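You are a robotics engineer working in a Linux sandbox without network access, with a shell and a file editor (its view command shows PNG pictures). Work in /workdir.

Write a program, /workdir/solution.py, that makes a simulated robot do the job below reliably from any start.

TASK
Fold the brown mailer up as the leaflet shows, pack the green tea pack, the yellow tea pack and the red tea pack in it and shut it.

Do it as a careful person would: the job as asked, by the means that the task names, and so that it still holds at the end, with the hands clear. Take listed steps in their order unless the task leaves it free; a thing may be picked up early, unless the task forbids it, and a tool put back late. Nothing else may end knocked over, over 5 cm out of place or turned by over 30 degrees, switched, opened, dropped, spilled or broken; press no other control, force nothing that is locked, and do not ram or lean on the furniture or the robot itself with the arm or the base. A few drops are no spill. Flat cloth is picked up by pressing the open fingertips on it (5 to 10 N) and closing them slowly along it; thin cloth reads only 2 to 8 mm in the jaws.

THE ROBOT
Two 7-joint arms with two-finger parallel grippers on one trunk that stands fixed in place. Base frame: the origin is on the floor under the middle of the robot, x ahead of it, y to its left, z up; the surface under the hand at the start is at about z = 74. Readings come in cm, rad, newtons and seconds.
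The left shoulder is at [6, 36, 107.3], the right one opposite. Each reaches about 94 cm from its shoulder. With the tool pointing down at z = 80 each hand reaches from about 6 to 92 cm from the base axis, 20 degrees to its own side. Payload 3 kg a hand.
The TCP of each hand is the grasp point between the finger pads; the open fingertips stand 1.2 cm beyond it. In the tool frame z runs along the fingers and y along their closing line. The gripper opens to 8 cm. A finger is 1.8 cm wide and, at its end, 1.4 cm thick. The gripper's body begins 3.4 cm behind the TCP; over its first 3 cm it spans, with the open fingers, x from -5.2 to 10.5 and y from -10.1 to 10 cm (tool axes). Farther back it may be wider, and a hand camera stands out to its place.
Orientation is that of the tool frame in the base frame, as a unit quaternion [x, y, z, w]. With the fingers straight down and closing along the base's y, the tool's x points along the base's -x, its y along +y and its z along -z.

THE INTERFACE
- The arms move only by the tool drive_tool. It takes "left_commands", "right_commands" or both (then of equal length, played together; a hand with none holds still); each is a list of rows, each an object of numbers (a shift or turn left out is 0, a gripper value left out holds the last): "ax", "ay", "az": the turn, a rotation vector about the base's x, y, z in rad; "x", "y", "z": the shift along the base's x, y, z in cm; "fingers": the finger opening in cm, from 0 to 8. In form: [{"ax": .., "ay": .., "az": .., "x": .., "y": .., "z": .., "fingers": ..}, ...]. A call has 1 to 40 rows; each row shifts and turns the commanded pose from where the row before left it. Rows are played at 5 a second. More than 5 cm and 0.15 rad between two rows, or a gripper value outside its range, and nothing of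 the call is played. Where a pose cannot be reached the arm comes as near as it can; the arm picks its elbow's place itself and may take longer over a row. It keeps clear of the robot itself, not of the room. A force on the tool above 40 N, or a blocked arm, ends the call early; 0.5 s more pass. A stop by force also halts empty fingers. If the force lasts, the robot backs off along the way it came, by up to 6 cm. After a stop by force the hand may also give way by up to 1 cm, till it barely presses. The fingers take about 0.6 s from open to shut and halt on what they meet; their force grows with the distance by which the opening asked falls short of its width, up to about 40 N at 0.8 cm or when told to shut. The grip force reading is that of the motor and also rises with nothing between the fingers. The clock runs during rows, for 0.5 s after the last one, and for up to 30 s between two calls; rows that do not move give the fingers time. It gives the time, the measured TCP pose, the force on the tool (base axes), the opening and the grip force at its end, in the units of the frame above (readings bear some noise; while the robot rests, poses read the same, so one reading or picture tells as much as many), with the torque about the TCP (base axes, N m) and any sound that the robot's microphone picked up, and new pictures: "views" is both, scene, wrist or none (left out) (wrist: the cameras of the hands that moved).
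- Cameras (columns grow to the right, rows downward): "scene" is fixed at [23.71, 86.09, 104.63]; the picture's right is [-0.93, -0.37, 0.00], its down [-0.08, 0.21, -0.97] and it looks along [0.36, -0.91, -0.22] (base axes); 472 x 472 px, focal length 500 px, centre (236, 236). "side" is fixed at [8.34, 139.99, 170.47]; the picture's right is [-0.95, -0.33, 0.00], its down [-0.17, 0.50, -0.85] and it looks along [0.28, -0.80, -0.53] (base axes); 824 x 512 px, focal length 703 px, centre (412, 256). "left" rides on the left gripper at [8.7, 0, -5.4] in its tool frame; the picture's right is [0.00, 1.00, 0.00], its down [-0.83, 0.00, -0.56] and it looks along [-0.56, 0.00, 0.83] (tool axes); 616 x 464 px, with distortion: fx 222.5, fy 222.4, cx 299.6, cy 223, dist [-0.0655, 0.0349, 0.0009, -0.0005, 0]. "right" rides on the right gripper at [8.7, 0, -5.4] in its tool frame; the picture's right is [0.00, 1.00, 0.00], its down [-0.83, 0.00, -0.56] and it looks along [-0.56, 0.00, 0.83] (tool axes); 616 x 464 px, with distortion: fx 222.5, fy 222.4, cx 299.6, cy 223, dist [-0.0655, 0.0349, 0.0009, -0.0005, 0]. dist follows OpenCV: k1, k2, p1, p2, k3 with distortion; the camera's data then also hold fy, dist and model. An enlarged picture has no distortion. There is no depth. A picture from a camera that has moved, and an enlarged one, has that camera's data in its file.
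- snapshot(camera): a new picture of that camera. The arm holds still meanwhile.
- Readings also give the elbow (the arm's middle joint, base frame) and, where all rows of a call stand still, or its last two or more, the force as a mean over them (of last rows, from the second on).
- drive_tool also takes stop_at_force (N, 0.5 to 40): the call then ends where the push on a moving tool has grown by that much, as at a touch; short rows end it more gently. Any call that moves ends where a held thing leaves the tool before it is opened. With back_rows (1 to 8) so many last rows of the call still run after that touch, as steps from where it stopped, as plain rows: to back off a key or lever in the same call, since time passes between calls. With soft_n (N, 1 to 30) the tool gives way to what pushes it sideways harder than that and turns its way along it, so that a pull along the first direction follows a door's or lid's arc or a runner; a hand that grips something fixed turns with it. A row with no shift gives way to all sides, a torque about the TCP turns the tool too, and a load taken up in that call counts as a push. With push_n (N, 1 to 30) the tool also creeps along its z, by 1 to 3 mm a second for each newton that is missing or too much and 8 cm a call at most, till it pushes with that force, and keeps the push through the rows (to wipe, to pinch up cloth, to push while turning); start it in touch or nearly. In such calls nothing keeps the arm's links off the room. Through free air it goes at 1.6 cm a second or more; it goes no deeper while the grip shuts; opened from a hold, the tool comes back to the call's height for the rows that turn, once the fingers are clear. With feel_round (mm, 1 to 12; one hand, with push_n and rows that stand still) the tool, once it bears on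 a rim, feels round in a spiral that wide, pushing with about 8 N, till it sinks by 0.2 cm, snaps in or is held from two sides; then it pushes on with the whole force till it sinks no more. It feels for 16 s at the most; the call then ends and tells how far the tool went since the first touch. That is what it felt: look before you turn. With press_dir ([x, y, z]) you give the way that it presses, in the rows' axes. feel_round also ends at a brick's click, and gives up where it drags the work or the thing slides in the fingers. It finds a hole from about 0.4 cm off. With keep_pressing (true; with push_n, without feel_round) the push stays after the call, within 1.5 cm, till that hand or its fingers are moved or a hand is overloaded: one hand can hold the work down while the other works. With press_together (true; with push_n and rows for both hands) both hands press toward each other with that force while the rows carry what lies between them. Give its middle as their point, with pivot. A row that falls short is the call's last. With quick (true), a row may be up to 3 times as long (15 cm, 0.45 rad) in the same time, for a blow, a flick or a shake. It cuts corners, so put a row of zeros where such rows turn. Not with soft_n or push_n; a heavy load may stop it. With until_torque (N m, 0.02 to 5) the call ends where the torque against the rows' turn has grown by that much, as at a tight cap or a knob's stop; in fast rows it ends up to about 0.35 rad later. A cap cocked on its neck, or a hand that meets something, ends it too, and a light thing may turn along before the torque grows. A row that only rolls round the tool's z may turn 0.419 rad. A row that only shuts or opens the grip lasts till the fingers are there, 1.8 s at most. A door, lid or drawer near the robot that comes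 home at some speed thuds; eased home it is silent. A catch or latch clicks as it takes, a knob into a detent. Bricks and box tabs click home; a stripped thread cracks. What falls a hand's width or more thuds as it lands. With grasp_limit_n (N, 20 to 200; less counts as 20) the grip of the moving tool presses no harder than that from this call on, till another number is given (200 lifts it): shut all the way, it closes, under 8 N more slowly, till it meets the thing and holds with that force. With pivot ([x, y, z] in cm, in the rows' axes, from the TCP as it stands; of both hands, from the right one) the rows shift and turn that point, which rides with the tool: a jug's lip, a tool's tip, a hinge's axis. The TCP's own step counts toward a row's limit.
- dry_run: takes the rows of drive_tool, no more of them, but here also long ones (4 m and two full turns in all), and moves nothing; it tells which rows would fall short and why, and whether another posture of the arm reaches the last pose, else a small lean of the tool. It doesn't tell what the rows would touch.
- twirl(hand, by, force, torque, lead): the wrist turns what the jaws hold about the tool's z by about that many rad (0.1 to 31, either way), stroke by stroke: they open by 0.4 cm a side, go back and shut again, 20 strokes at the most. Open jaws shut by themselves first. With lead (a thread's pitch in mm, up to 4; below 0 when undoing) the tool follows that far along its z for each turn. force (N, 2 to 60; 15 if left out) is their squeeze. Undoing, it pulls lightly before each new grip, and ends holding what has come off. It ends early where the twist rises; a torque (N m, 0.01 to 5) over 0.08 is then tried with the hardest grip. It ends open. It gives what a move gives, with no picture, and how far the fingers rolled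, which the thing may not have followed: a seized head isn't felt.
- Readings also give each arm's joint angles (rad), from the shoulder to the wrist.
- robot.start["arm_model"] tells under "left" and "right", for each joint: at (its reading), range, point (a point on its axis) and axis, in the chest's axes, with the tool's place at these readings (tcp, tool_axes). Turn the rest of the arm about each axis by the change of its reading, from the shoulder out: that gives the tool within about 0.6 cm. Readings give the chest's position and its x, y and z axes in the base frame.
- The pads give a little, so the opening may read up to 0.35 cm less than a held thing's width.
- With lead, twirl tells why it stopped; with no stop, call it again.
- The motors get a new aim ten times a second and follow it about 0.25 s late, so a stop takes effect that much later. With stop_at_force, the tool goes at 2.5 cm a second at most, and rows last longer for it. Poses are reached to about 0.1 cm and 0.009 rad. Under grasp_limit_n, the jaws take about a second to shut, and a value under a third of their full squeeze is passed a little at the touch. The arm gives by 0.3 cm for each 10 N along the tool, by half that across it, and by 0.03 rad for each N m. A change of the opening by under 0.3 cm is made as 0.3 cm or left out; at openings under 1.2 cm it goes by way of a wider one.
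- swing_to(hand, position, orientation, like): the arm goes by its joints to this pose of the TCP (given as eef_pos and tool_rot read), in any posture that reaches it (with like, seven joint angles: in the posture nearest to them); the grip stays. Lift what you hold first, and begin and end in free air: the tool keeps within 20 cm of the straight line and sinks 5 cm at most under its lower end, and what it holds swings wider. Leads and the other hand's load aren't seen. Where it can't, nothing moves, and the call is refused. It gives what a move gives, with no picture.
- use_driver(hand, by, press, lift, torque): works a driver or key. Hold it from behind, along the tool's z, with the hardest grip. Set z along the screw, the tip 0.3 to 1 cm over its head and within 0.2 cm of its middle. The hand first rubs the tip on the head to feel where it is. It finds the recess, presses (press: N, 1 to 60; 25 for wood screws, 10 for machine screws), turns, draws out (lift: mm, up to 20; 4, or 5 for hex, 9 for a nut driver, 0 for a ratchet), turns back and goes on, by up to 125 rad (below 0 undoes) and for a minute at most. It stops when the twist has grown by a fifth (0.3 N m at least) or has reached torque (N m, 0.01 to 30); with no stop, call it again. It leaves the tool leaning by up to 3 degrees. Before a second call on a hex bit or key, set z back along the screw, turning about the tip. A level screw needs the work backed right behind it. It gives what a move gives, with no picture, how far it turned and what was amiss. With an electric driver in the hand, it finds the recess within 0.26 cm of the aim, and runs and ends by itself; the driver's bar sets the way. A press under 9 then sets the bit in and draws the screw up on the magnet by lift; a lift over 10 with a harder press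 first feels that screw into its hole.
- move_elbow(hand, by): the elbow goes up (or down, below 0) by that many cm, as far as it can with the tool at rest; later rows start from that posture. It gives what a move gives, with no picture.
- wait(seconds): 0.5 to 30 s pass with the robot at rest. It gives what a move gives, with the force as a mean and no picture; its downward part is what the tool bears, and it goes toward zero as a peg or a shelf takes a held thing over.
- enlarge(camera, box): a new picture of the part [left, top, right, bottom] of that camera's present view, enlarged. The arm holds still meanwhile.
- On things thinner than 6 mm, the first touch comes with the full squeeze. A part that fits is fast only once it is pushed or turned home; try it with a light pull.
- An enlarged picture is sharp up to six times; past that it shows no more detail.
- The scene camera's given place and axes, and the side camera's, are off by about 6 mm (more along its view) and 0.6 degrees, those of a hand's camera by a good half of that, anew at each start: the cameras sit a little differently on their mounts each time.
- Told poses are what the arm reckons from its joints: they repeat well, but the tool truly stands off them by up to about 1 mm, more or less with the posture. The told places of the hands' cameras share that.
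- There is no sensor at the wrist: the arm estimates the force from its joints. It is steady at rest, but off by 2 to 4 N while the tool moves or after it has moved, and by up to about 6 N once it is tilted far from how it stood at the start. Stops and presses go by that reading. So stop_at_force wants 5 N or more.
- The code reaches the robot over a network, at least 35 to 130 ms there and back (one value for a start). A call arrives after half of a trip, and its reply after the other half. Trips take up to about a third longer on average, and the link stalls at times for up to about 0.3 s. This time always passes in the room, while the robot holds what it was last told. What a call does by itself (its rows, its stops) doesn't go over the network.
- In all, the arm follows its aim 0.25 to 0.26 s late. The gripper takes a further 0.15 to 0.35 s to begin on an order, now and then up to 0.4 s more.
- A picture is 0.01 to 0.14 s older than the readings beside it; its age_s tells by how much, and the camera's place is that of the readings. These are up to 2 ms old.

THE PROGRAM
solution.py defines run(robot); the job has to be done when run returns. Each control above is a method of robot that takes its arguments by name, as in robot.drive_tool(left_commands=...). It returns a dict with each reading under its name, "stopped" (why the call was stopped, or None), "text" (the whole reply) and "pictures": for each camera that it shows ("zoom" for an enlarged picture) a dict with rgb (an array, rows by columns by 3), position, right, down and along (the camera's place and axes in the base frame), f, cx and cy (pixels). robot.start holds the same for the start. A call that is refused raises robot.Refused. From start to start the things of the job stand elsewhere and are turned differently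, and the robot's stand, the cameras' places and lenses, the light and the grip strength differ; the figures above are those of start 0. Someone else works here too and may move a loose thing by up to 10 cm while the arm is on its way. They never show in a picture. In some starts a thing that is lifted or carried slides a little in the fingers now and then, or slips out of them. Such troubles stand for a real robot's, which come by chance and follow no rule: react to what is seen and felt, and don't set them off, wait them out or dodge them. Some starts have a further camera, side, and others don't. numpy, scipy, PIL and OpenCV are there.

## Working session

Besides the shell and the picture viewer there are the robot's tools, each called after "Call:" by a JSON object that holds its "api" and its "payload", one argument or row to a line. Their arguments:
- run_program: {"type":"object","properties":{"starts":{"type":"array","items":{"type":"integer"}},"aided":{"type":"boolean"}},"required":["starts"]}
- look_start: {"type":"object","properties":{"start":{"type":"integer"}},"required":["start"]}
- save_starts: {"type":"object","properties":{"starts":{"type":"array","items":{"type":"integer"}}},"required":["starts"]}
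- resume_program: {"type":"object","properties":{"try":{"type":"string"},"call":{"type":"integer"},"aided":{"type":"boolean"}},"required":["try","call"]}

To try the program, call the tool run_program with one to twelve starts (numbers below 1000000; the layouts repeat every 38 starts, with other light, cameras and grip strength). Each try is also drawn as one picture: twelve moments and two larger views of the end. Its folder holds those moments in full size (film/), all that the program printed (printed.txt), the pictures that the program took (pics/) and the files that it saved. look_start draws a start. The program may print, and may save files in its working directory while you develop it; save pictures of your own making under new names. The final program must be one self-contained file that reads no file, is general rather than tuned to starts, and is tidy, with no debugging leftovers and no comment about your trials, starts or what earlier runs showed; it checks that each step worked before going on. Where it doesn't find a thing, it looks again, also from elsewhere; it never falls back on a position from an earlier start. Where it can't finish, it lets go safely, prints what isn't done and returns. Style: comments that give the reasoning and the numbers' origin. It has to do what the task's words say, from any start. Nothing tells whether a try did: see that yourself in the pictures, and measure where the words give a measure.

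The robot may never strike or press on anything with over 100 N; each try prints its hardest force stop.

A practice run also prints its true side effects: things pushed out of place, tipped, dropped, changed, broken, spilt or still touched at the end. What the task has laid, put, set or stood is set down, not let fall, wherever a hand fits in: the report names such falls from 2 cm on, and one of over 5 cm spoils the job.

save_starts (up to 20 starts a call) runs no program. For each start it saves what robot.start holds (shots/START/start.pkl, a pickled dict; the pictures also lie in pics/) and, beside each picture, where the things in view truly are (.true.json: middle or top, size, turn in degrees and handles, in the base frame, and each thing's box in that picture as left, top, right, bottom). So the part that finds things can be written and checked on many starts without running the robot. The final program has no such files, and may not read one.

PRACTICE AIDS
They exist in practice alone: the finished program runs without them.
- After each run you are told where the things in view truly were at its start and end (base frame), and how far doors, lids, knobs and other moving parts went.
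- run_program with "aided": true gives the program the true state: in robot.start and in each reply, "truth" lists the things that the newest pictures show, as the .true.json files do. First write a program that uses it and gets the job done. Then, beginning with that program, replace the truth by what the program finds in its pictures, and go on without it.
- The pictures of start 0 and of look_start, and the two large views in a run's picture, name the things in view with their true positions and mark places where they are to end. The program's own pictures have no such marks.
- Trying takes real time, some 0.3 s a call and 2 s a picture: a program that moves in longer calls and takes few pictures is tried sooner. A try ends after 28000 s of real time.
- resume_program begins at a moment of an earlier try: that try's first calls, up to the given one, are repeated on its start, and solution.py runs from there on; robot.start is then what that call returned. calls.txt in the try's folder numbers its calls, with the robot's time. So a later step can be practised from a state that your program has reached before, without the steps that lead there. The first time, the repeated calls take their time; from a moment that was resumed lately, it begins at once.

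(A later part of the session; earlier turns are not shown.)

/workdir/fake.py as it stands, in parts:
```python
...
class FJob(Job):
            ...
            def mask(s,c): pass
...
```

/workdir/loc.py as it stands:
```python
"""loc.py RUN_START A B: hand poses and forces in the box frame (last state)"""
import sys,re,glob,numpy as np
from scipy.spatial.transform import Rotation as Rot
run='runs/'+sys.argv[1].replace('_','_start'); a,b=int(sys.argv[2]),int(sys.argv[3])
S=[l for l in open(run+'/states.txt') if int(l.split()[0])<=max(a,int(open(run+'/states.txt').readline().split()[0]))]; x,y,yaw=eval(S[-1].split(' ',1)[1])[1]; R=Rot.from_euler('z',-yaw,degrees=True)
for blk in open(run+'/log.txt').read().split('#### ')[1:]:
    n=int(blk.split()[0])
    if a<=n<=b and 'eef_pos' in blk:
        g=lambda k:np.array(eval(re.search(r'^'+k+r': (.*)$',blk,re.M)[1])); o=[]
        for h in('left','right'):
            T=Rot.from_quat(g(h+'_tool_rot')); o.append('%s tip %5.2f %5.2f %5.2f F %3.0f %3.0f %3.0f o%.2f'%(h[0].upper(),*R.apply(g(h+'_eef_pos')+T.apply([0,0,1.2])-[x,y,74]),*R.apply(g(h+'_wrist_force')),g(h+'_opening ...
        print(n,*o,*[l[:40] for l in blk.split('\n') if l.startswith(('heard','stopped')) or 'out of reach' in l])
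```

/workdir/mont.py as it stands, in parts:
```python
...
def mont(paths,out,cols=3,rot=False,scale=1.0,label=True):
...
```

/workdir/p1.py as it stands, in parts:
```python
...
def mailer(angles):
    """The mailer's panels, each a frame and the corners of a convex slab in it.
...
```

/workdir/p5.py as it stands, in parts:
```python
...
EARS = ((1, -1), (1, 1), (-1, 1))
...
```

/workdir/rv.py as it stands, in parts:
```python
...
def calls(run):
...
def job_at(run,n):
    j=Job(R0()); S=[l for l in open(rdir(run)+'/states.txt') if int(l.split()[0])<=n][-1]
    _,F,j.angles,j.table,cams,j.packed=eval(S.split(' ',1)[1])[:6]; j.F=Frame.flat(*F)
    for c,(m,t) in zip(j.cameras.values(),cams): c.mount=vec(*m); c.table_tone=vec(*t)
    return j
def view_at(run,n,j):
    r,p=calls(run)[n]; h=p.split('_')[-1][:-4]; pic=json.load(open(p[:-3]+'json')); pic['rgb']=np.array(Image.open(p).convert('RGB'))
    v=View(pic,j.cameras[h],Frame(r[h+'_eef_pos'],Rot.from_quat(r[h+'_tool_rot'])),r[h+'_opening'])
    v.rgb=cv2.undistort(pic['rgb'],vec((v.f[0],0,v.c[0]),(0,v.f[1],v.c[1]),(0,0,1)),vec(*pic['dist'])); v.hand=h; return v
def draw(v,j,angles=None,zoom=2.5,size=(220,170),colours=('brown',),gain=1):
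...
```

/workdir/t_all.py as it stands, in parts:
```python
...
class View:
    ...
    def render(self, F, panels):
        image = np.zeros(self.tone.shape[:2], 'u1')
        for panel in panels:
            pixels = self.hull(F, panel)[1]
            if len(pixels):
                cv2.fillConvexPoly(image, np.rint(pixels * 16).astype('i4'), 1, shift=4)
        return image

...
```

Call:
{"api": "run_program", "payload": {
  "starts": [30,31,32,33,34,35,36,37],
  "aided": true
}}

```text
start 30: the program ran to its end; ended at 951 s after 474 calls; force stops 1, the hardest at 40 N; side effects: none; picture: runs/116_start30/film.png
truly, at the start (base frame, cm): brown mailer middle [44.1, 17.7, 74.1], turned -100.0 degrees; green tea pack middle [57.4, 42.4, 75.5], turned -64.0 degrees; brown mailer inside top [44.5, 17.6, 74.3], turned -100.0 degrees; yellow tea pack middle [50.2, -15.5, 75.5], turned -40.0 degrees; red tea pack middle [61.0, -26.8, 75.5], turned 16.0 degrees; brown mailer left inner wall middle [47.4, 36.6, 74.1], turned to 0.0 degrees (shut 90.0, open 0.0); brown mailer left wall top middle [46.9, 33.4, 74.1], turned to 0.0 degrees (shut 90.0, open 0.0); brown mailer left outer wall middle [46.3, 30.3, 74.1], turned to -0.0 degrees (shut 90.0, open 0.0); brown mailer left back ear middle [54.8, 28.1, 74.1], turned to 0.0 degrees (shut 90.0, open 0.0); brown mailer left front ear middle [37.7, 31.1, 74.1], turned to -0.0 degrees (shut 90.0, open 0.0); brown mailer left lid wing middle [63.3, 25.3, 74.1], turned to 0.0 degrees (shut 90.0, open 0.0); brown mailer right lid wing middle [59.6, 4.0, 74.1], turned to 0.0 degrees (shut 90.0, open 0.0); brown mailer back wall middle [52.8, 16.2, 74.1], turned to -0.0 degrees (shut 90.0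, open 0.0); leaflet middle [90.2, 4.3, 87.3], turned -91.0 degrees; brown mailer front wall middle [35.5, 19.2, 74.1], turned to -0.0 degrees (shut 90.0, open 0.0); brown mailer lid middle [61.3, 14.7, 74.1], turned to -0.0 degrees (shut 90.0, open 0.0)
truly, at the end (base frame, cm): brown mailer middle [52.4, -0.7, 74.1], turned -107.0 degrees; green tea pack middle [53.9, 5.0, 75.8], turned -107.0 degrees; brown mailer inside top [52.7, -0.8, 74.3], turned -107.0 degrees; yellow tea pack middle [53.2, 0.9, 75.8], turned -107.0 degrees; red tea pack middle [51.2, -4.8, 75.8], turned -107.0 degrees; brown mailer right wall top middle [49.6, -9.9, 80.0], turned to 88.1 degrees (shut 90.0, open 0.0); brown mailer left wall top middle [55.1, 8.4, 80.0], turned to 89.2 degrees (shut 90.0, open 0.0); brown mailer right outer wall middle [49.6, -10.2, 77.1], turned to 89.5 degrees (shut 90.0, open 0.0); brown mailer right back ear middle [52.7, -10.8, 76.9], turned to 89.5 degrees (shut 90.0, open 0.0); brown mailer right lid wing middle [49.9, -9.0, 77.6], turned to 91.3 degrees (shut 90.0, open 0.0); brown mailer right inner wall middle [49.8, -9.5, 77.1], turned to 91.2 degrees (shut 90.0, open 0.0); brown mailer left front ear middle [51.9, 9.3, 77.0], turned to 89.5 degrees (shut 90.0, open 0.0); brown mailer right front ear middle [46.5, -8.9, 77.0], turned to 89.5 degrees (shut 90.0, open 0.0); brown mailer left outer wall middle [55.2, 8.7, 77.1], turned to 89.5 degrees (shut 90.0, open 0.0); brown mailer left lid wing middle [54.8, 7.5, 77.6], turned to 92.5 degrees (shut 90.0, open 0.0); brown mailer left inner wall middle [55.0, 8.0, 77.1], turned to 90.1 degrees (shut 90.0, open 0.0)
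truly, parts that move: brown mailer left inner wall turns from 90 (shut) to 0 (open) degrees: 0 at the start, 0 to 108.4 on the way, 90.1 at the end; brown mailer left wall top turns from 90 (shut) to 0 (open) degrees: 0 at the start, 0 to 99.3 on the way, 89.2 at the end; brown mailer left outer wall turns from 90 (shut) to 0 (open) degrees: -0 at the start, -0 to 90.4 on the way, 89.5 at the end; brown mailer left back ear turns from 90 (shut) to 0 (open) degrees: 0 at the start, 0 to 157.8 on the way, 89.5 at the end; brown mailer left front ear turns from 90 (shut) to 0 (open) degrees: -0 at the start, -1.2 to 157.9 on the way, 89.5 at the end; brown mailer left lid wing turns from 90 (shut) to 0 (open) degrees: 0 at the start, 0 to 158 on the way, 92.5 at the end; brown mailer right lid wing turns from 90 (shut) to 0 (open) degrees: 0 at the start, 0 to 155.8 on the way, 91.3 at the end; brown mailer back wall turns from 90 (shut) to 0 (open) degrees: -0 at the start, -0 to 91.3 on the way, 91.2 at the end
Trying again, as stopped in row 11 (left hand): the force on the tool passed its limit at 40 N (the readings are from after the stop); the commanded pose is now the measured one.
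done 474

start 31: the program ran to its end; ended at 903 s after 444 calls; force stops 0; side effects: none; picture: runs/116_start31/film.png
truly, at the start (base frame, cm): brown mailer middle [62.2, -10.1, 74.1], turned 31.0 degrees; green tea pack middle [68.6, 20.5, 75.5], turned 34.0 degrees; brown mailer inside top [61.9, -9.7, 74.3], turned 31.0 degrees; yellow tea pack middle [53.5, -46.6, 75.5], turned 134.0 degrees; red tea pack middle [82.6, -34.3, 75.5], turned -22.0 degrees; brown mailer tuck flap middle [48.8, 11.9, 74.1], turned to -0.0 degrees (shut 90.0, open 0.0); brown mailer lid middle [53.1, 4.8, 74.1], turned to -0.0 degrees (shut 90.0, open 0.0); brown mailer left lid wing middle [43.8, -0.7, 74.1], turned to 0.0 degrees (shut 90.0, open 0.0); brown mailer back wall middle [57.6, -2.5, 74.1], turned to -0.0 degrees (shut 90.0, open 0.0); brown mailer right lid wing middle [62.3, 10.6, 74.1], turned to 0.0 degrees (shut 90.0, open 0.0); brown mailer left back ear middle [47.3, -8.9, 74.1], turned to 0.0 degrees (shut 90.0, open 0.0); brown mailer right back ear middle [68.0, 3.6, 74.1], turned to 0.0 degrees (shut 90.0, open 0.0); brown mailer left inner wall middle [45.8, -20.0, 74.1], turned to 0.0 degrees (shut 90.0, open 0.0); brown mailer left outer wall middle [51.2, -16.7, 74.1], turned to -0.0 degrees (shut 90.0, open 0.0); brown mailer left wall top middle [48.5, -18.4, 74.1], turned to 0.0 degrees (shut 90.0, open 0.0); brown mailer left front ear middle [56.3, -23.8, 74.1], turned to -0.0 degrees (shut 90.0, open 0.0)
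truly, at the end (base frame, cm): brown mailer middle [54.7, -1.0, 74.1], turned -105.0 degrees; green tea pack middle [56.0, 4.7, 75.8], turned 75.0 degrees; brown mailer inside top [55.1, -1.1, 74.3], turned -105.0 degrees; yellow tea pack middle [55.3, 0.7, 75.8], turned 75.0 degrees; red tea pack middle [53.6, -5.2, 75.8], turned -106.0 degrees; brown mailer right wall top middle [52.2, -10.2, 80.0], turned to 88.3 degrees (shut 90.0, open 0.0); brown mailer left wall top middle [57.2, 8.2, 80.0], turned to 89.1 degrees (shut 90.0, open 0.0); brown mailer right outer wall middle [52.2, -10.5, 77.1], turned to 89.5 degrees (shut 90.0, open 0.0); brown mailer right lid wing middle [52.4, -9.2, 77.8], turned to 93.3 degrees (shut 90.0, open 0.0); brown mailer right back ear middle [55.4, -11.0, 76.9], turned to 89.5 degrees (shut 90.0, open 0.0); brown mailer right inner wall middle [52.3, -9.8, 77.1], turned to 91.0 degrees (shut 90.0, open 0.0); brown mailer right front ear middle [49.0, -9.3, 77.0], turned to 89.5 degrees (shut 90.0, open 0.0); brown mailer left front ear middle [54.0, 9.1, 77.0], turned to 89.5 degrees (shut 90.0, open 0.0); brown mailer left outer wall middle [57.3, 8.5, 77.1], turned to 89.5 degrees (shut 90.0, open 0.0); brown mailer left lid wing middle [56.9, 7.4, 77.8], turned to 92.3 degrees (shut 90.0, open 0.0); brown mailer left inner wall middle [57.1, 7.9, 77.1], turned to 90.2 degrees (shut 90.0, open 0.0)
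truly, parts that move: brown mailer tuck flap turns from 90 (shut) to 0 (open) degrees: -0 at the start, -0.3 to 113.8 on the way, 90.7 at the end; brown mailer lid turns from 90 (shut) to 0 (open) degrees: -0 at the start, -1.6 to 88.9 on the way, 88.9 at the end; brown mailer left lid wing turns from 90 (shut) to 0 (open) degrees: 0 at the start, 0 to 157.9 on the way, 92.3 at the end; brown mailer back wall turns from 90 (shut) to 0 (open) degrees: -0 at the start, -0 to 91.3 on the way, 91.2 at the end; brown mailer right lid wing turns from 90 (shut) to 0 (open) degrees: 0 at the start, 0 to 159.1 on the way, 93.3 at the end; brown mailer left back ear turns from 90 (shut) to 0 (open) degrees: 0 at the start, 0 to 158.7 on the way, 89.5 at the end; brown mailer right back ear turns from 90 (shut) to 0 (open) degrees: 0 at the start, 0 to 156.9 on the way, 89.5 at the end; brown mailer left inner wall turns from 90 (shut) to 0 (open) degrees: 0 at the start, 0 to 107.5 on the way, 90.2 at the end
done 444

start 32: the program ran to its end; ended at 889 s after 449 calls; force stops 0; side effects: none; picture: runs/116_start32/film.png
truly, at the start (base frame, cm): brown mailer middle [56.7, 4.8, 74.1], turned -106.0 degrees; green tea pack middle [77.6, 32.8, 75.5], turned 120.0 degrees; brown mailer inside top [57.1, 4.7, 74.3], turned -106.0 degrees; yellow tea pack middle [74.7, -24.7, 75.5], turned -169.0 degrees; red tea pack middle [64.4, -22.8, 75.5], turned -86.0 degrees; brown mailer left front ear middle [51.7, 18.8, 74.1], turned to -0.0 degrees (shut 90.0, open 0.0); brown mailer left outer wall middle [60.3, 17.0, 74.1], turned to -0.0 degrees (shut 90.0, open 0.0); brown mailer right inner wall middle [51.3, -13.6, 74.1], turned to 0.0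 degrees (shut 90.0, open 0.0); brown mailer left wall top middle [61.2, 20.2, 74.1], turned to 0.0 degrees (shut 90.0, open 0.0); brown mailer left inner wall middle [62.0, 23.2, 74.1], turned to 0.0 degrees (shut 90.0, open 0.0); brown mailer front wall middle [48.3, 7.3, 74.1], turned to 0.0 degrees (shut 90.0, open 0.0); brown mailer right wall top middle [52.2, -10.5, 74.1], turned to 0.0 degrees (shut 90.0, open 0.0); brown mailer left back ear middle [68.4, 14.0, 74.1], turned to 0.0 degrees (shut 90.0, open 0.0); brown mailer right outer wall middle [53.1, -7.4, 74.1], turned to -0.0 degrees (shut 90.0, open 0.0); brown mailer right front ear middle [45.0, -4.4, 74.1], turned to -0.0 degrees (shut 90.0, open 0.0); brown mailer right back ear middle [61.6, -9.2, 74.1], turned to 0.0 degrees (shut 90.0, open 0.0)
truly, at the end (base frame, cm): brown mailer middle [54.3, -0.8, 74.1], turned -102.0 degrees; green tea pack middle [55.8, 5.2, 75.8], turned 79.0 degrees; brown mailer inside top [54.7, -0.9, 74.3], turned -102.0 degrees; yellow tea pack middle [54.7, 1.1, 75.8], turned 79.0 degrees; red tea pack middle [53.6, -4.9, 75.8], turned -101.0 degrees; brown mailer right wall top middle [52.3, -10.1, 80.0], turned to 88.6 degrees (shut 90.0, open 0.0); brown mailer left wall top middle [56.3, 8.5, 80.0], turned to 88.1 degrees (shut 90.0, open 0.0); brown mailer right outer wall middle [52.3, -10.4, 77.1], turned to 89.5 degrees (shut 90.0, open 0.0); brown mailer right lid wing middle [52.5, -9.1, 77.7], turned to 93.6 degrees (shut 90.0, open 0.0); brown mailer right inner wall middle [52.4, -9.7, 77.1], turned to 90.7 degrees (shut 90.0, open 0.0); brown mailer right back ear middle [55.5, -10.8, 76.9], turned to 89.5 degrees (shut 90.0, open 0.0); brown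 mailer left front ear middle [53.0, 9.2, 77.0], turned to 89.5 degrees (shut 90.0, open 0.0); brown mailer left outer wall middle [56.4, 8.9, 77.1], turned to 89.5 degrees (shut 90.0, open 0.0); brown mailer left lid wing middle [56.0, 7.7, 77.7], turned to 92.1 degrees (shut 90.0, open 0.0); brown mailer left inner wall middle [56.2, 8.2, 77.1], turned to 91.2 degrees (shut 90.0, open 0.0); brown mailer left back ear middle [59.4, 7.9, 76.9], turned to 89.5 degrees (shut 90.0, open 0.0)
truly, parts that move: brown mailer left front ear turns from 90 (shut) to 0 (open) degrees: -0 at the start, -1 to 156.5 on the way, 89.5 at the end; brown mailer left outer wall turns from 90 (shut) to 0 (open) degrees: -0 at the start, -0 to 89.9 on the way, 89.5 at the end; brown mailer right inner wall turns from 90 (shut) to 0 (open) degrees: 0 at the start, 0 to 108.9 on the way, 90.7 at the end; brown mailer left wall top turns from 90 (shut) to 0 (open) degrees: 0 at the start, 0 to 89.5 on the way, 88.1 at the end; brown mailer left inner wall turns from 90 (shut) to 0 (open) degrees: 0 at the start, 0 to 108 on the way, 91.2 at the end; brown mailer front wall turns from 90 (shut) to 0 (open) degrees: 0 at the start, -0.1 to 91.6 on the way, 89.2 at the end; brown mailer right wall top turns from 90 (shut) to 0 (open) degrees: 0 at the start, 0 to 91 on the way, 88.6 at the end; brown mailer left back ear turns from 90 (shut) to 0 (open) degrees: 0 at the start, 0 to 157 on the way, 89.5 at the end
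Trying again, as stopped in row 6 (right hand): the held thing left the tool; the commanded pose is now the measured one.
done 449

start 33: the program ran to its end; ended at 915 s after 457 calls; force stops 0; side effects: none; picture: runs/116_start33/film.png
truly, at the start (base frame, cm): brown mailer middle [61.2, 8.3, 74.1], turned -178.0 degrees; green tea pack middle [58.9, 29.3, 75.5], turned -27.0 degrees; brown mailer inside top [61.2, 7.9, 74.3], turned -178.0 degrees; yellow tea pack middle [64.0, -27.9, 75.5], turned 12.0 degrees; red tea pack middle [49.2, -21.9, 75.5], turned 12.0 degrees; brown mailer right front ear middle [48.8, 16.6, 74.1], turned to -0.0 degrees (shut 90.0, open 0.0); brown mailer right lid wing middle [50.9, -9.6, 74.1], turned to 0.0 degrees (shut 90.0, open 0.0); brown mailer front wall middle [60.9, 17.1, 74.1], turned to 0.0 degrees (shut 90.0, open 0.0); brown mailer right outer wall middle [48.4, 7.9, 74.1], turned to -0.0 degrees (shut 90.0, open 0.0); brown mailer right wall top middle [45.2, 7.8, 74.1], turned to 0.0 degrees (shut 90.0, open 0.0); brown mailer tuck flap middle [62.0, -17.4, 74.1], turned to -0.0 degrees (shut 90.0, open 0.0); brown mailer right inner wall middle [42.0, 7.7, 74.1], turned to 0.0 degrees (shut 90.0, open 0.0); brown mailer lid middle [61.7, -9.1, 74.1], turned to -0.0 degrees (shut 90.0, open 0.0); brown mailer right back ear middle [49.3, -0.7, 74.1], turned to 0.0 degrees (shut 90.0, open 0.0); brown mailer left front ear middle [73.0, 17.4, 74.1], turned to -0.0 degrees (shut 90.0, open 0.0); brown mailer back wall middle [61.4, -0.5, 74.1], turned to -0.0 degrees (shut 90.0, open 0.0)
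truly, at the end (base frame, cm): brown mailer middle [54.1, -0.5, 74.1], turned -105.0 degrees; green tea pack middle [55.8, 5.3, 75.8], turned 75.0 degrees; brown mailer inside top [54.5, -0.6, 74.3], turned -105.0 degrees; yellow tea pack middle [54.2, 1.2, 75.8], turned -105.0 degrees; red tea pack middle [52.8, -4.4, 75.8], turned -105.0 degrees; brown mailer right wall top middle [51.7, -9.7, 80.0], turned to 88.7 degrees (shut 90.0, open 0.0); brown mailer left wall top middle [56.5, 8.7, 80.0], turned to 88.7 degrees (shut 90.0, open 0.0); brown mailer right outer wall middle [51.6, -10.0, 77.1], turned to 89.5 degrees (shut 90.0, open 0.0); brown mailer right lid wing middle [51.8, -8.7, 77.8], turned to 94.5 degrees (shut 90.0, open 0.0); brown mailer right back ear middle [54.8, -10.5, 76.9], turned to 89.5 degrees (shut 90.0, open 0.0); brown mailer right inner wall middle [51.8, -9.3, 77.1], turned to 90.6 degrees (shut 90.0, open 0.0); brown mailer left front ear middle [53.3, 9.6, 77.0], turned to 89.5 degrees (shut 90.0, open 0.0); brown mailer right front ear middle [48.4, -8.8, 77.0], turned to 89.5 degrees (shut 90.0, open 0.0); brown mailer left outer wall middle [56.6, 9.0, 77.1], turned to 89.5 degrees (shut 90.0, open 0.0); brown mailer left lid wing middle [56.2, 7.9, 77.8], turned to 92.5 degrees (shut 90.0, open 0.0); brown mailer left inner wall middle [56.4, 8.4, 77.1], turned to 90.6 degrees (shut 90.0, open 0.0)
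truly, parts that move: brown mailer right front ear turns from 90 (shut) to 0 (open) degrees: -0 at the start, -0 to 155.5 on the way, 89.5 at the end; brown mailer right lid wing turns from 90 (shut) to 0 (open) degrees: 0 at the start, 0 to 161.2 on the way, 94.5 at the end; brown mailer front wall turns from 90 (shut) to 0 (open) degrees: 0 at the start, 0 to 91.9 on the way, 89.1 at the end; brown mailer right outer wall turns from 90 (shut) to 0 (open) degrees: -0 at the start, -0 to 90.3 on the way, 89.5 at the end; brown mailer right wall top turns from 90 (shut) to 0 (open) degrees: 0 at the start, 0 to 90.4 on the way, 88.7 at the end; brown mailer tuck flap turns from 90 (shut) to 0 (open) degrees: -0 at the start, -0.6 to 112.9 on the way, 90.3 at the end; brown mailer right inner wall turns from 90 (shut) to 0 (open) degrees: 0 at the start, 0 to 111.4 on the way, 90.6 at the end; brown mailer lid turns from 90 (shut) to 0 (open) degrees: -0 at the start, -1.8 to 89.3 on the way, 89.3 at the end
done 457

start 34: the program ran to its end; ended at 867 s after 404 calls; force stops 0; side effects: none; picture: runs/116_start34/film.png
truly, at the start (base frame, cm): brown mailer middle [62.2, 1.7, 74.1], turned -171.0 degrees; green tea pack middle [70.6, 45.8, 75.5], turned -132.0 degrees; brown mailer inside top [62.3, 1.3, 74.3], turned -171.0 degrees; yellow tea pack middle [51.0, -31.5, 75.5], turned 20.0 degrees; red tea pack middle [76.9, -33.6, 75.5], turned 56.0 degrees; brown mailer front wall middle [60.9, 10.4, 74.1], turned to 0.0 degrees (shut 90.0, open 0.0); brown mailer right lid wing middle [54.1, -17.3, 74.1], turned to 0.0 degrees (shut 90.0, open 0.0); brown mailer right front ear middle [48.9, 8.5, 74.1], turned to -0.0 degrees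 (shut 90.0, open 0.0); brown mailer tuck flap middle [66.1, -23.7, 74.1], turned to -0.0 degrees (shut 90.0, open 0.0); brown mailer left front ear middle [72.8, 12.1, 74.1], turned to -0.0 degrees (shut 90.0, open 0.0); brown mailer lid middle [64.8, -15.5, 74.1], turned to -0.0 degrees (shut 90.0, open 0.0); brown mailer right back ear middle [51.5, -8.7, 74.1], turned to 0.0 degrees (shut 90.0, open 0.0); brown mailer back wall middle [63.5, -7.0, 74.1], turned to -0.0 degrees (shut 90.0, open 0.0); brown mailer right outer wall middle [49.6, -0.2, 74.1], turned to -0.0 degrees (shut 90.0, open 0.0); brown mailer left outer wall middle [74.8, 3.7, 74.1], turned to -0.0 degrees (shut 90.0, open 0.0); brown mailer right wall top middle [46.4, -0.7, 74.1], turned to -0.0 degrees (shut 90.0, open 0.0)
truly, at the end (base frame, cm): brown mailer middle [55.2, -1.1, 74.1], turned -103.0 degrees; green tea pack middle [56.6, 4.8, 75.8], turned -102.0 degrees; brown mailer inside top [55.6, -1.2, 74.3], turned -103.0 degrees; yellow tea pack middle [55.8, 0.7, 75.8], turned -103.0 degrees; red tea pack middle [54.3, -5.4, 75.8], turned 77.0 degrees; brown mailer right wall top middle [53.1, -10.4, 80.0], turned to 88.6 degrees (shut 90.0, open 0.0); brown mailer left wall top middle [57.3, 8.2, 80.0], turned to 89.1 degrees (shut 90.0, open 0.0); brown mailer right outer wall middle [53.0, -10.7, 77.1], turned to 89.5 degrees (shut 90.0, open 0.0); brown mailer right lid wing middle [53.2, -9.5, 77.8], turned to 92.9 degrees (shut 90.0, open 0.0); brown mailer right inner wall middle [53.1, -10.0, 77.1], turned to 90.7 degrees (shut 90.0, open 0.0); brown mailer right back ear middle [56.2, -11.1, 76.9], turned to 89.5 degrees (shut 90.0, open 0.0); brown mailer right front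 ear middle [49.8, -9.6, 77.0], turned to 89.5 degrees (shut 90.0, open 0.0); brown mailer left front ear middle [54.1, 8.9, 77.0], turned to 89.5 degrees (shut 90.0, open 0.0); brown mailer left outer wall middle [57.4, 8.5, 77.1], turned to 89.5 degrees (shut 90.0, open 0.0); brown mailer left lid wing middle [57.1, 7.3, 77.8], turned to 92.3 degrees (shut 90.0, open 0.0); brown mailer left inner wall middle [57.3, 7.8, 77.1], turned to 90.2 degrees (shut 90.0, open 0.0)
truly, parts that move: brown mailer front wall turns from 90 (shut) to 0 (open) degrees: 0 at the start, 0 to 91.9 on the way, 89.2 at the end; brown mailer right lid wing turns from 90 (shut) to 0 (open) degrees: 0 at the start, 0 to 158.4 on the way, 92.9 at the end; brown mailer right front ear turns from 90 (shut) to 0 (open) degrees: -0 at the start, -0.6 to 158.6 on the way, 89.5 at the end; brown mailer tuck flap turns from 90 (shut) to 0 (open) degrees: -0 at the start, -0.4 to 113 on the way, 90.3 at the end; brown mailer left front ear turns from 90 (shut) to 0 (open) degrees: -0 at the start, -0.4 to 160.6 on the way, 89.5 at the end; brown mailer lid turns from 90 (shut) to 0 (open) degrees: -0 at the start, -1.8 to 89.3 on the way, 89.3 at the end; brown mailer right back ear turns from 90 (shut) to 0 (open) degrees: 0 at the start, 0 to 154.6 on the way, 89.5 at the end; brown mailer back wall turns from 90 (shut) to 0 (open) degrees: -0 at the start, -0.1 to 91.3 on the way, 91.2 at the end
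done 404

start 35: the program ran to its end; ended at 890 s after 440 calls; force stops 0; side effects: none; picture: runs/116_start35/film.png
truly, at the start (base frame, cm): brown mailer middle [63.3, -0.2, 74.1], turned 64.0 degrees; green tea pack middle [71.4, 32.2, 75.5], turned -125.0 degrees; brown mailer inside top [63.0, 0.0, 74.3], turned 64.0 degrees; yellow tea pack middle [71.7, -26.7, 75.5], turned 35.0 degrees; red tea pack middle [50.9, -27.7, 75.5], turned 128.0 degrees; brown mailer left inner wall middle [54.8, -17.3, 74.1], turned to 0.0 degrees (shut 90.0, open 0.0); brown mailer right lid wing middle [52.4, 17.3, 74.1], turned to 0.0 degrees (shut 90.0, open 0.0); brown mailer right back ear middle [60.9, 14.5, 74.1], turned to 0.0 degrees (shut 90.0, open 0.0); brown mailer left wall top middle [56.2, -14.5, 74.1], turned to 0.0 degrees (shut 90.0, open 0.0); brown mailer left outer wall middle [57.7, -11.6, 74.1], turned to -0.0 degrees (shut 90.0, open 0.0); brown mailer left back ear middle [50.2, -7.2, 74.1], turned to 0.0 degrees (shut 90.0, open 0.0); brown mailer right wall top middle [70.4, 14.2, 74.1], turned to 0.0 degrees (shut 90.0, open 0.0); brown mailer right inner wall middle [71.8, 17.0, 74.1], turned to 0.0 degrees (shut 90.0, open 0.0); brown mailer right outer wall middle [69.0, 11.3, 74.1], turned to -0.0 degrees (shut 90.0, open 0.0); brown mailer left front ear middle [65.7, -14.8, 74.1], turned to -0.0 degrees (shut 90.0, open 0.0); brown mailer lid middle [47.7, 7.6, 74.1], turned to -0.0 degrees (shut 90.0, open 0.0)
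truly, at the end (base frame, cm): brown mailer middle [54.3, -0.8, 74.1], turned -106.0 degrees; green tea pack middle [55.9, 5.0, 75.8], turned -106.0 degrees; brown mailer inside top [54.7, -0.9, 74.3], turned -106.0 degrees; yellow tea pack middle [54.7, 1.0, 75.8], turned 73.0 degrees; red tea pack middle [53.0, -4.9, 75.8], turned 74.0 degrees; brown mailer right wall top middle [51.6, -9.9, 80.0], turned to 89.5 degrees (shut 90.0, open 0.0); brown mailer left wall top middle [57.0, 8.4, 80.0], turned to 88.7 degrees (shut 90.0, open 0.0); brown mailer right outer wall middle [51.5, -10.2, 77.1], turned to 89.5 degrees (shut 90.0, open 0.0); brown mailer right lid wing middle [51.8, -9.1, 77.8], turned to 90.9 degrees (shut 90.0, open 0.0); brown mailer right back ear middle [54.7, -10.8, 76.9], turned to 89.5 degrees (shut 90.0, open 0.0); brown mailer right inner wall middle [51.7, -9.6, 77.1], turned to 89.8 degrees (shut 90.0, open 0.0); brown mailer right front ear middle [48.4, -9.0, 77.0], turned to 89.5 degrees (shut 90.0, open 0.0); brown mailer left front ear middle [53.8, 9.3, 77.0], turned to 89.5 degrees (shut 90.0, open 0.0); brown mailer left outer wall middle [57.1, 8.7, 77.1], turned to 89.5 degrees (shut 90.0, open 0.0); brown mailer left lid wing middle [56.7, 7.5, 77.8], turned to 92.5 degrees (shut 90.0, open 0.0); brown mailer left inner wall middle [56.9, 8.0, 77.1], turned to 90.5 degrees (shut 90.0, open 0.0)
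truly, parts that move: brown mailer left inner wall turns from 90 (shut) to 0 (open) degrees: 0 at the start, 0 to 103 on the way, 90.5 at the end; brown mailer right lid wing turns from 90 (shut) to 0 (open) degrees: 0 at the start, 0 to 155.4 on the way, 90.9 at the end; brown mailer right back ear turns from 90 (shut) to 0 (open) degrees: 0 at the start, 0 to 157 on the way, 89.5 at the end; brown mailer left wall top turns from 90 (shut) to 0 (open) degrees: 0 at the start, -0.1 to 98.3 on the way, 88.7 at the end; brown mailer left outer wall turns from 90 (shut) to 0 (open) degrees: -0 at the start, -0 to 90 on the way, 89.5 at the end; brown mailer left back ear turns from 90 (shut) to 0 (open) degrees: 0 at the start, 0 to 158.7 on the way, 89.5 at the end; brown mailer right wall top turns from 90 (shut) to 0 (open) degrees: 0 at the start, 0 to 91.1 on the way, 89.5 at the end; brown mailer right inner wall turns from 90 (shut) to 0 (open) degrees: 0 at the start, 0 to 111.4 on the way, 89.8 at the end
done 440

start 36: the program ran to its end; ended at 919 s after 458 calls; force stops 0; side effects: none; picture: runs/116_start36/film.png
truly, at the start (base frame, cm): brown mailer middle [62.9, -0.9, 74.1], turned -33.0 degrees; green tea pack middle [46.9, 22.6, 75.5], turned -153.0 degrees; brown mailer inside top [63.1, -0.6, 74.3], turned -33.0 degrees; yellow tea pack middle [56.6, -28.3, 75.5], turned -94.0 degrees; red tea pack middle [48.4, -25.6, 75.5], turned 8.0 degrees; brown mailer left inner wall middle [46.8, 9.5, 74.1], turned to 0.0 degrees (shut 90.0, open 0.0); brown mailer left wall top middle [49.4, 7.8, 74.1], turned to 0.0 degrees (shut 90.0, open 0.0); brown mailer left back ear middle [57.4, 12.9, 74.1], turned to 0.0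 degrees (shut 90.0, open 0.0); brown mailer left outer wall middle [52.2, 6.0, 74.1], turned to -0.0 degrees (shut 90.0, open 0.0); brown mailer left lid wing middle [63.3, 19.7, 74.1], turned to 0.0 degrees (shut 90.0, open 0.0); brown mailer left front ear middle [48.0, -1.6, 74.1], turned to -0.0 degrees (shut 90.0, open 0.0); brown mailer back wall middle [67.7, 6.5, 74.1], turned to -0.0 degrees (shut 90.0, open 0.0); brown mailer lid middle [72.4, 13.7, 74.1], turned to -0.0 degrees (shut 90.0, open 0.0); brown mailer front wall middle [58.1, -8.3, 74.1], turned to 0.0 degrees (shut 90.0, open 0.0); brown mailer tuck flap middle [76.9, 20.7, 74.1], turned to -0.0 degrees (shut 90.0, open 0.0); brown mailer right back ear middle [77.7, -0.2, 74.1], turned to 0.0 degrees (shut 90.0, open 0.0)
truly, at the end (base frame, cm): brown mailer middle [53.4, -0.2, 74.1], turned -105.0 degrees; green tea pack middle [55.0, 5.5, 75.8], turned -106.0 degrees; brown mailer inside top [53.8, -0.3, 74.3], turned -105.0 degrees; yellow tea pack middle [53.6, 1.3, 75.8], turned -105.0 degrees; red tea pack middle [52.1, -4.3, 75.8], turned -105.0 degrees; brown mailer right wall top middle [51.0, -9.4, 80.0], turned to 88.0 degrees (shut 90.0, open 0.0); brown mailer left wall top middle [55.8, 9.0, 80.0], turned to 87.6 degrees (shut 90.0, open 0.0); brown mailer right outer wall middle [50.9, -9.8, 77.1], turned to 89.5 degrees (shut 90.0, open 0.0); brown mailer right back ear middle [54.1, -10.3, 76.9], turned to 89.5 degrees (shut 90.0, open 0.0); brown mailer left front ear middle [52.6, 9.8, 77.0], turned to 89.5 degrees (shut 90.0, open 0.0); brown mailer right lid wing middle [51.2, -8.5, 77.7], turned to 93.4 degrees (shut 90.0, open 0.0); brown mailer right inner wall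 middle [51.1, -9.1, 77.1], turned to 91.3 degrees (shut 90.0, open 0.0); brown mailer right front ear middle [47.8, -8.6, 77.0], turned to 89.5 degrees (shut 90.0, open 0.0); brown mailer left outer wall middle [55.9, 9.3, 77.1], turned to 89.5 degrees (shut 90.0, open 0.0); brown mailer left lid wing middle [55.6, 8.1, 77.7], turned to 91.4 degrees (shut 90.0, open 0.0); brown mailer left inner wall middle [55.7, 8.6, 77.1], turned to 91.7 degrees (shut 90.0, open 0.0)
truly, parts that move: brown mailer left inner wall turns from 90 (shut) to 0 (open) degrees: 0 at the start, 0 to 109.5 on the way, 91.7 at the end; brown mailer left wall top turns from 90 (shut) to 0 (open) degrees: 0 at the start, 0 to 90.4 on the way, 87.6 at the end; brown mailer left back ear turns from 90 (shut) to 0 (open) degrees: 0 at the start, 0 to 158.6 on the way, 89.5 at the end; brown mailer left outer wall turns from 90 (shut) to 0 (open) degrees: -0 at the start, -0 to 90 on the way, 89.5 at the end; brown mailer left lid wing turns from 90 (shut) to 0 (open) degrees: 0 at the start, 0 to 156 on the way, 91.4 at the end; brown mailer left front ear turns from 90 (shut) to 0 (open) degrees: -0 at the start, -0.8 to 157.2 on the way, 89.5 at the end; brown mailer back wall turns from 90 (shut) to 0 (open) degrees: -0 at the start, -0 to 91.3 on the way, 91.2 at the end; brown mailer lid turns from 90 (shut) to 0 (open) degrees: -0 at the start, -1.3 to 89.9 on the way, 89.9 at the end
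done 458

start 37: the program ran to its end; ended at 919 s after 466 calls; force stops 1, the hardest at 40 N; side effects: none; picture: runs/116_start37/film.png
truly, at the start (base frame, cm): brown mailer middle [50.9, 3.3, 74.1], turned -103.0 degrees; green tea pack middle [61.3, 31.0, 75.5], turned -158.0 degrees; brown mailer inside top [51.3, 3.2, 74.3], turned -103.0 degrees; yellow tea pack middle [42.2, -29.5, 75.5], turned 114.0 degrees; red tea pack middle [59.2, -21.1, 75.5], turned 106.0 degrees; brown mailer left back ear middle [62.1, 13.1, 74.1], turned to 0.0 degrees (shut 90.0, open 0.0); brown mailer left inner wall middle [55.2, 21.9, 74.1], turned to 0.0 degrees (shut 90.0, open 0.0); brown mailer left wall top middle [54.5, 18.8, 74.1], turned to 0.0 degrees (shut 90.0, open 0.0); brown mailer left outer wall middle [53.8, 15.7, 74.1], turned to -0.0 degrees (shut 90.0, open 0.0); brown mailer right inner wall middle [46.7, -15.4, 74.1], turned to 0.0 degrees (shut 90.0, open 0.0); brown mailer left lid wing middle [70.5, 9.9, 74.1], turned to 0.0 degrees (shut 90.0, open 0.0); brown mailer right wall top middle [47.4, -12.3, 74.1], turned to 0.0 degrees (shut 90.0, open 0.0); brown mailer right back ear middle [56.7, -10.5, 74.1], turned to 0.0 degrees (shut 90.0, open 0.0); brown mailer right outer wall middle [48.1, -9.2, 74.1], turned to -0.0 degrees (shut 90.0, open 0.0); brown mailer left front ear middle [45.2, 17.0, 74.1], turned to -0.0 degrees (shut 90.0, open 0.0); brown mailer back wall middle [59.5, 1.3, 74.1], turned to -0.0 degrees (shut 90.0, open 0.0)
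truly, at the end (base frame, cm): brown mailer middle [53.9, -0.9, 74.1], turned -105.0 degrees; green tea pack middle [55.3, 4.9, 75.8], turned -106.0 degrees; brown mailer inside top [54.2, -1.0, 74.3], turned -105.0 degrees; yellow tea pack middle [54.6, 0.8, 75.8], turned 75.0 degrees; red tea pack middle [53.0, -5.1, 75.8], turned 75.0 degrees; brown mailer right wall top middle [51.4, -10.1, 80.0], turned to 89.3 degrees (shut 90.0, open 0.0); brown mailer left wall top middle [56.3, 8.3, 80.0], turned to 88.8 degrees (shut 90.0, open 0.0); brown mailer right outer wall middle [51.4, -10.4, 77.1], turned to 89.5 degrees (shut 90.0, open 0.0); brown mailer right lid wing middle [51.6, -9.2, 77.7], turned to 91.9 degrees (shut 90.0, open 0.0); brown mailer right back ear middle [54.6, -10.9, 76.9], turned to 89.5 degrees (shut 90.0, open 0.0); brown mailer right inner wall middle [51.5, -9.7, 77.1], turned to 90.0 degrees (shut 90.0, open 0.0); brown mailer right front ear middle [48.2, -9.3, 77.0], turned to 89.5 degrees (shut 90.0, open 0.0); brown mailer left front ear middle [53.1, 9.1, 77.0], turned to 89.5 degrees (shut 90.0, open 0.0); brown mailer left outer wall middle [56.4, 8.6, 77.1], turned to 89.5 degrees (shut 90.0, open 0.0); brown mailer left lid wing middle [56.0, 7.4, 77.7], turned to 93.6 degrees (shut 90.0, open 0.0); brown mailer left inner wall middle [56.2, 7.9, 77.1], turned to 90.5 degrees (shut 90.0, open 0.0)
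truly, parts that move: brown mailer left back ear turns from 90 (shut) to 0 (open) degrees: 0 at the start, 0 to 157.6 on the way, 89.5 at the end; brown mailer left inner wall turns from 90 (shut) to 0 (open) degrees: 0 at the start, 0 to 109.8 on the way, 90.5 at the end; brown mailer left wall top turns from 90 (shut) to 0 (open) degrees: 0 at the start, 0 to 99.1 on the way, 88.8 at the end; brown mailer left outer wall turns from 90 (shut) to 0 (open) degrees: -0 at the start, -0 to 90.5 on the way, 89.5 at the end; brown mailer right inner wall turns from 90 (shut) to 0 (open) degrees: 0 at the start, 0 to 111.4 on the way, 90 at the end; brown mailer left lid wing turns from 90 (shut) to 0 (open) degrees: 0 at the start, 0 to 160.1 on the way, 93.6 at the end; brown mailer right wall top turns from 90 (shut) to 0 (open) degrees: 0 at the start, 0 to 90.8 on the way, 89.3 at the end; brown mailer right back ear turns from 90 (shut) to 0 (open) degrees: 0 at the start, 0 to 157.2 on the way, 89.5 at the end
Trying again, as stopped in row 4 (right hand): the force on the tool passed its limit at 40 N (the readings are from after the stop); the commanded pose is now the measured one.
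done 466
```

```bash
cd /workdir; python nv.py 116
```

```text
## 116_start30 (35,80,-55,68) 15:asg 31:asr 48:asy 65:ear !80 (left): 40 N  80:LET_GO 87:ear 112:slide RFE=4 127:ear 152:ear 176:walls 209:roll1 223:lock1 cc 234 top88 bw88 234:ch 244:ear4 254:roll- 268:lock- cc 278 top89 bw88 288:ing 311:iny 341:inr 367:wing1 393:wing- 419:t1 439:t2 455:shut lid92
## 116_start31 (40,88,-70,53) 20:asr red [80.17 -32.] q0.70 7.6 off [-0.37 -2.17] 3 37:asg red [80.19 -32.04] q0.70 7.6 off [-0.4 -2.15] 3 53:ear 78:slide red [80.17 -31.96] q0.70 7.6 off [-0.35 -2.21] 3 95:ear red [78.63 -33.83] q0.65 4.0 off [-0.22 -0.16] 6 120:ear 145:walls 178:roll1 192:lock1 cc 203 top89 bw88 203:ch 213:ear4 223:roll- 237:lock- cc 247 top89 bw87 257:ing 281:iny 311:inr 337:wing1 RLW=94 363:wing- 389:t1 q0.71 409:t2 425:shut lid94
## 116_start32 (45,93,-55,69) green [77.48 33.26] q0.81 4.0 off [-0.44 0.16] -4 16:asy green [77.2 33.21] q0.79 4.0 off [0.57 0.07] -7 33:asr !40 (right): the held thing left the tool 40:LET_GO green [76.94 33.4] q0.73 4.0 off [0.89 0.04] -15 45:asr green [77.45 33.31] q0.72 4.0 off [-0.5 0.18] -6 61:ear green [77.47 33.3] q0.72 4.0 off [-0.48 0.18] -5 86:slide green [77.53 33.26] q0.74 4.0 off [-0.42 0.2] -4 101:ear green [77.56 33.28] q0.77 4.0 off [-0.42 0.23] -4 126:ear green [77.44 33.39] q0.74 4.0 off [-0.57 0.2] -5 151:walls 184:roll1 198:lock1 cc 209 top89 bw87 209:ch 219:ear4 229:roll- 243:lock- cc 253 top88 bw88 263:ing 286:iny 316:inr 342:wing1 RLW=94 368:wing- 394:t1 414:t2 430:shut lid94
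## 116_start33 (35,85,-60,64) 14:asg 31:asy 48:asr 65:ear 91:slide 108:ear 133:ear 158:walls 191:roll1 205:lock1 cc 216 top89 bw88 216:ch 226:ear4 236:roll- 250:lock- cc 260 top89 bw87 270:ing 294:iny 324:inr 350:wing1 RLW=95 376:wing- 402:t1 422:t2 438:shut lid88
## 116_start34 (45,95,-55,69) 14:ear 38:slide 55:ear 80:ear 105:walls 138:roll1 152:lock1 cc 163 top89 bw88 163:ch 173:ear4 183:roll- 197:lock- cc 207 top89 bw87 217:ing 241:iny off [0.02 -0.16] -1.1 271:inr off [0.04 -0.26] -1.1 off [0.06 -0.25] -1.1 297:wing1 off [-0.07 -0.15] -1.1 323:wing- 349:t1 369:t2 385:shut lid88
## 116_start35 (40,87,-55,69) 15:asr 32:asy 49:ear 73:slide 91:ear 116:ear 141:walls 174:roll1 188:lock1 cc 199 top90 bw88 199:ch 209:ear4 219:roll- 233:lock- cc 243 top89 bw87 253:ing 277:iny 307:inr 333:wing1 359:wing- 385:t1 405:t2 421:shut lid92
## 116_start36 (40,88,-60,64) 17:asy 33:asr 50:asg 67:ear 92:slide 109:ear 134:ear 159:walls 192:roll1 206:lock1 cc 217 top88 bw88 217:ch 227:ear4 237:roll- 251:lock- cc 261 top88 bw88 271:ing 295:iny 325:inr 351:wing1 RLW=94 377:wing- 403:t1 423:t2 439:shut lid86
## 116_start37 (35,83,-60,64) 14:asg 31:asy 48:asr 64:ear 89:slide 104:ear 129:ear 154:ear !160 (right): 40 N  160:LET_GO 167:walls c.83 200:roll1 214:lock1 cc 225 top90 bw88 225:ch 235:ear4 245:roll- 259:lock- cc 269 top89 bw87 279:ing 303:iny 333:inr off [-0.08 -0.34] -0.2 off [-0.09 -0.31] -0.3 359:wing1 385:wing- LLW=94 411:t1 431:t2 447:shut lid88
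```

```bash
cd /workdir && python loc.py 116_30 68 82; echo; python loc.py 116_37 157 163; python nv.py 116_37 150 -a | head -20
```

```text
68 L tip -11.66 -0.06  8.82 F   0  -0   0 o8.00 R tip 16.97 -8.36  8.73 F  -1   2   1 o0.00
71 L tip -11.59  0.01  0.91 F   1   0   1 o8.00 R tip 16.96 -8.29  1.04 F  -1   1   2 o0.00
74 L tip -11.64 -0.04  0.33 F   0  -2   8 o8.00 R tip 16.97 -8.31  1.06 F  -1   1   2 o0.00
75 L tip -11.64 -0.03  0.33 F   0  -2   8 o8.00 R tip 16.92 -8.31 -0.04 F  -0  -1   2 o0.00
76 L tip -11.64 -0.03  0.33 F  -0  -2   8 o8.00 R tip 16.89 -8.30 -0.05 F  -0  -0   2 o0.00
77 L tip -11.67  0.01  0.33 F  -1  -1   8 o8.00 R tip 16.24 -8.34 -0.09 F   4   0   2 o0.00
78 L tip -11.71  0.07  0.32 F  -3  -0   7 o8.00 R tip 15.91 -8.35  1.29 F   3   1   1 o0.00
79 L tip -11.71  0.07  0.32 F  -2  -0   7 o8.00 R tip 16.98 -8.25  0.05 F  -0  -0   1 o0.00
80 L tip -11.70  0.09  0.33 F  -1   0   1 o8.00 R tip 15.90 -8.38 -0.09 F  -1   1   1 o0.00 stopped in row 11 (left hand): the force
81 L tip -11.68  0.03  6.29 F   0   1  -2 o8.00 R tip 15.91 -8.37 -0.09 F  -1   1   0 o0.00
82 L tip -11.69  0.04  6.30 F   0   1  -1 o8.00 R tip 15.67 -8.33  5.91 F  -1   0  -0 o0.00

157 L tip -11.69 -0.02  8.77 F  -0   0   0 o7.98 R tip 16.90  8.30  8.68 F  -2   1   1 o0.00
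160 L tip -11.70  0.04  1.14 F  -0   1  -1 o7.98 R tip 16.89  8.36  1.33 F  -1   2   1 o0.00 stopped in row 4 (right hand): the force
161 L tip -11.71  0.03  7.19 F   0  -0  -1 o7.98 R tip 16.87  8.35  1.36 F  -2   3   0 o0.00
162 L tip -11.68  0.04  7.18 F   1   2   1 o7.98 R tip 16.60  8.36  7.34 F   0   1  -1 o0.00
163 L tip -11.68  0.05  8.85 F   0  -0  -1 o7.98 R tip 16.61  8.39  8.78 F  -1   1   0 o0.00
## 116_start37
154 locate q0.93 [51.17 -0.05] -104.9 off [0.02 -0.27] -0.1 LBE=92 RBE=91 RFE=90
154 measure ('ear',1,-1) 90
154 measure ('ear',1,1) 60
154 measure ('ear',-1,1) 120
154 locate q0.93 [51.17 -0.05] -104.9 off [0.02 -0.27] -0.1 LBE=92 RBE=91 RFE=90
154 pack green [64.14 36.18] q0.97 3.0 off [-0.19 -0.11] 0
154 pack yellow [43.04 -38.15] q1.00 3.0 off [0.15 -0.03] 0
154 pack red [59.07 -33.13] q1.00 3.0 off [0.17 0.13] 0
154 >> fold_ear [(1,1)]
159 confirm 0.96
160 ~ stopped in row 4 (right hand): the force on the tool passed its limit at 40 N (the readings are from after the stop); the commanded pose is now the me
160 >> let_go
167 locate q0.94 [51.19 -0.07] -104.8 off [-0.02 -0.2] -0.2 LBE=92 RBE=91 RFE=90
167 measure ('ear',1,-1) 90
167 measure ('ear',1,1) 90
167 measure ('ear',-1,1) 120
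167 locate q0.94 [51.19 -0.07] -104.8 off [-0.02 -0.2] -0.2 LBE=92 RBE=91 RFE=90
167 pack green [64.19 36.16] q1.00 3.0 off [-0.24 -0.08] -0
167 pack yellow [43.08 -38.17] q1.00 3.0 off [0.19 0.] -0
```

```bash
cd /workdir && cat loc.py lg.py mont.py; sed -n 158,162p runs/116_start37/calls.txt | cut -c1-400
```

```text
"""loc.py RUN_START A B: hand poses and forces in the box frame (last state)"""
import sys,re,glob,numpy as np
from scipy.spatial.transform import Rotation as Rot
run='runs/'+sys.argv[1].replace('_','_start'); a,b=int(sys.argv[2]),int(sys.argv[3])
S=[l for l in open(run+'/states.txt') if int(l.split()[0])<=max(a,int(open(run+'/states.txt').readline().split()[0]))]; x,y,yaw=eval(S[-1].split(' ',1)[1])[1]; R=Rot.from_euler('z',-yaw,degrees=True)
for blk in open(run+'/log.txt').read().split('#### ')[1:]:
    n=int(blk.split()[0])
    if a<=n<=b and 'eef_pos' in blk:
        g=lambda k:np.array(eval(re.search(r'^'+k+r': (.*)$',blk,re.M)[1])); o=[]
        for h in('left','right'):
            T=Rot.from_quat(g(h+'_tool_rot')); o.append('%s tip %5.2f %5.2f %5.2f F %3.0f %3.0f %3.0f o%.2f'%(h[0].upper(),*R.apply(g(h+'_eef_pos')+T.apply([0,0,1.2])-[x,y,74]),*R.apply(g(h+'_wrist_force')),g(h+'_opening')))
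        print(n,*o,*[l[:40] for l in blk.split('\n') if l.startswith(('heard','stopped')) or 'out of reach' in l])
"""lg.py RUN A B : compact view of calls"""
import sys,re,glob
run=glob.glob('runs/%s*'%sys.argv[1])[-1] if '_' not in sys.argv[1] else 'runs/'+sys.argv[1].replace('_','_start'); a,b=int(sys.argv[2]),int(sys.argv[3]); J='-j' in sys.argv
for blk in open(run+'/log.txt').read().split('#### ')[1:]:
    n=int(blk.split()[0])
    if a<=n<=b and 'eef_pos' in blk:
        g=lambda k:(re.search(r'^'+k+r': (.*)$',blk,re.M) or [0,''])[1].replace(',','').strip('[]')
        f=lambda k:' '.join('%.0f'%float(x) for x in re.findall(r'-?[\d.]+',g(k))[:3])
        print(n,blk.split()[1][:5],*['%s %s F(%s) o%s'%(h[0].upper(),g(h+'_eef_pos'),f(h+'_wrist_force'),g(h+'_opening'))+(' q '+' '.join('%.1f'%float(x) for x in g(h+'_joint angles').split()) if J else '') for h in('left','right')],*[l[:60] if not J else l[:260] for l in blk.split('\n') if l.startswith(('heard','stopped')) or 'out of reach' in l])
import sys
from PIL import Image, ImageDraw
def mont(paths,out,cols=3,rot=False,scale=1.0,label=True):
    ims=[Image.open(p).convert('RGB') if isinstance(p,str) else Image.fromarray(p) for p in paths]
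    if rot: ims=[i.rotate(180) for i in ims]
    if scale!=1: ims=[i.resize((int(i.width*scale),int(i.height*scale)),Image.LANCZOS) for i in ims]
    w=max(i.width for i in ims);h=max(i.height for i in ims)
    W=Image.new('RGB',(w*cols,h*((len(ims)+cols-1)//cols)))
    d=ImageDraw.Draw(W)
    for k,im in enumerate(ims):
        W.paste(im,(w*(k%cols),h*(k//cols)))
        if label and isinstance(paths[k],str): d.text((w*(k%cols)+3,h*(k//cols)+3),paths[k].split('/')[-1],fill=(255,255,0))
    W.save(out)
if __name__=='__main__':
    mont(sys.argv[4:],sys.argv[1],int(sys.argv[2]),scale=float(sys.argv[3]))
158 268.2 s snapshot
159 268.3 s snapshot
160 269.8 s drive_tool
161 271.4 s drive_tool
162 273.0 s drive_tool
```

```bash
cd /workdir && cat > t.py <<'E'
from rv import *
run='116_37'
j=job_at(run,155); C=calls(run)
ns=[n for n in range(148,156) if C.get(n,[0,0])[1]]; print(ns)
j.views=[view_at(run,n,j) for n in ns[-2:]]
for ear in EARS:
    cr=('ear',*ear); out=[]
    for a in range(0,125,10):
        P=mailer({**j.angles,cr:a}); out.append(sum((abs(v.render(j.F,P)-v.mask('brown'))*v.free).sum() for v in j.views))
    print(ear,(np.array(out)-min(out)).round())
j.angles['ear',1,1]=90
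mont([draw(v,j,size=(260,200),zoom=2.2) for v in j.views],'m1.png',2)
E
python t.py
```

```text
[153, 154]
(1, -1) [857. 786. 766. 690. 576. 391. 259. 199. 102.   0.  60. 196. 340.]
(1, 1) [575. 535. 454. 341. 228.  98.   0.   7.   0.   0.   0.   0.   0.]
(-1, 1) [470. 447. 390. 321. 226. 114.  14.   3.   3.   3.   2.   2.   0.]
```

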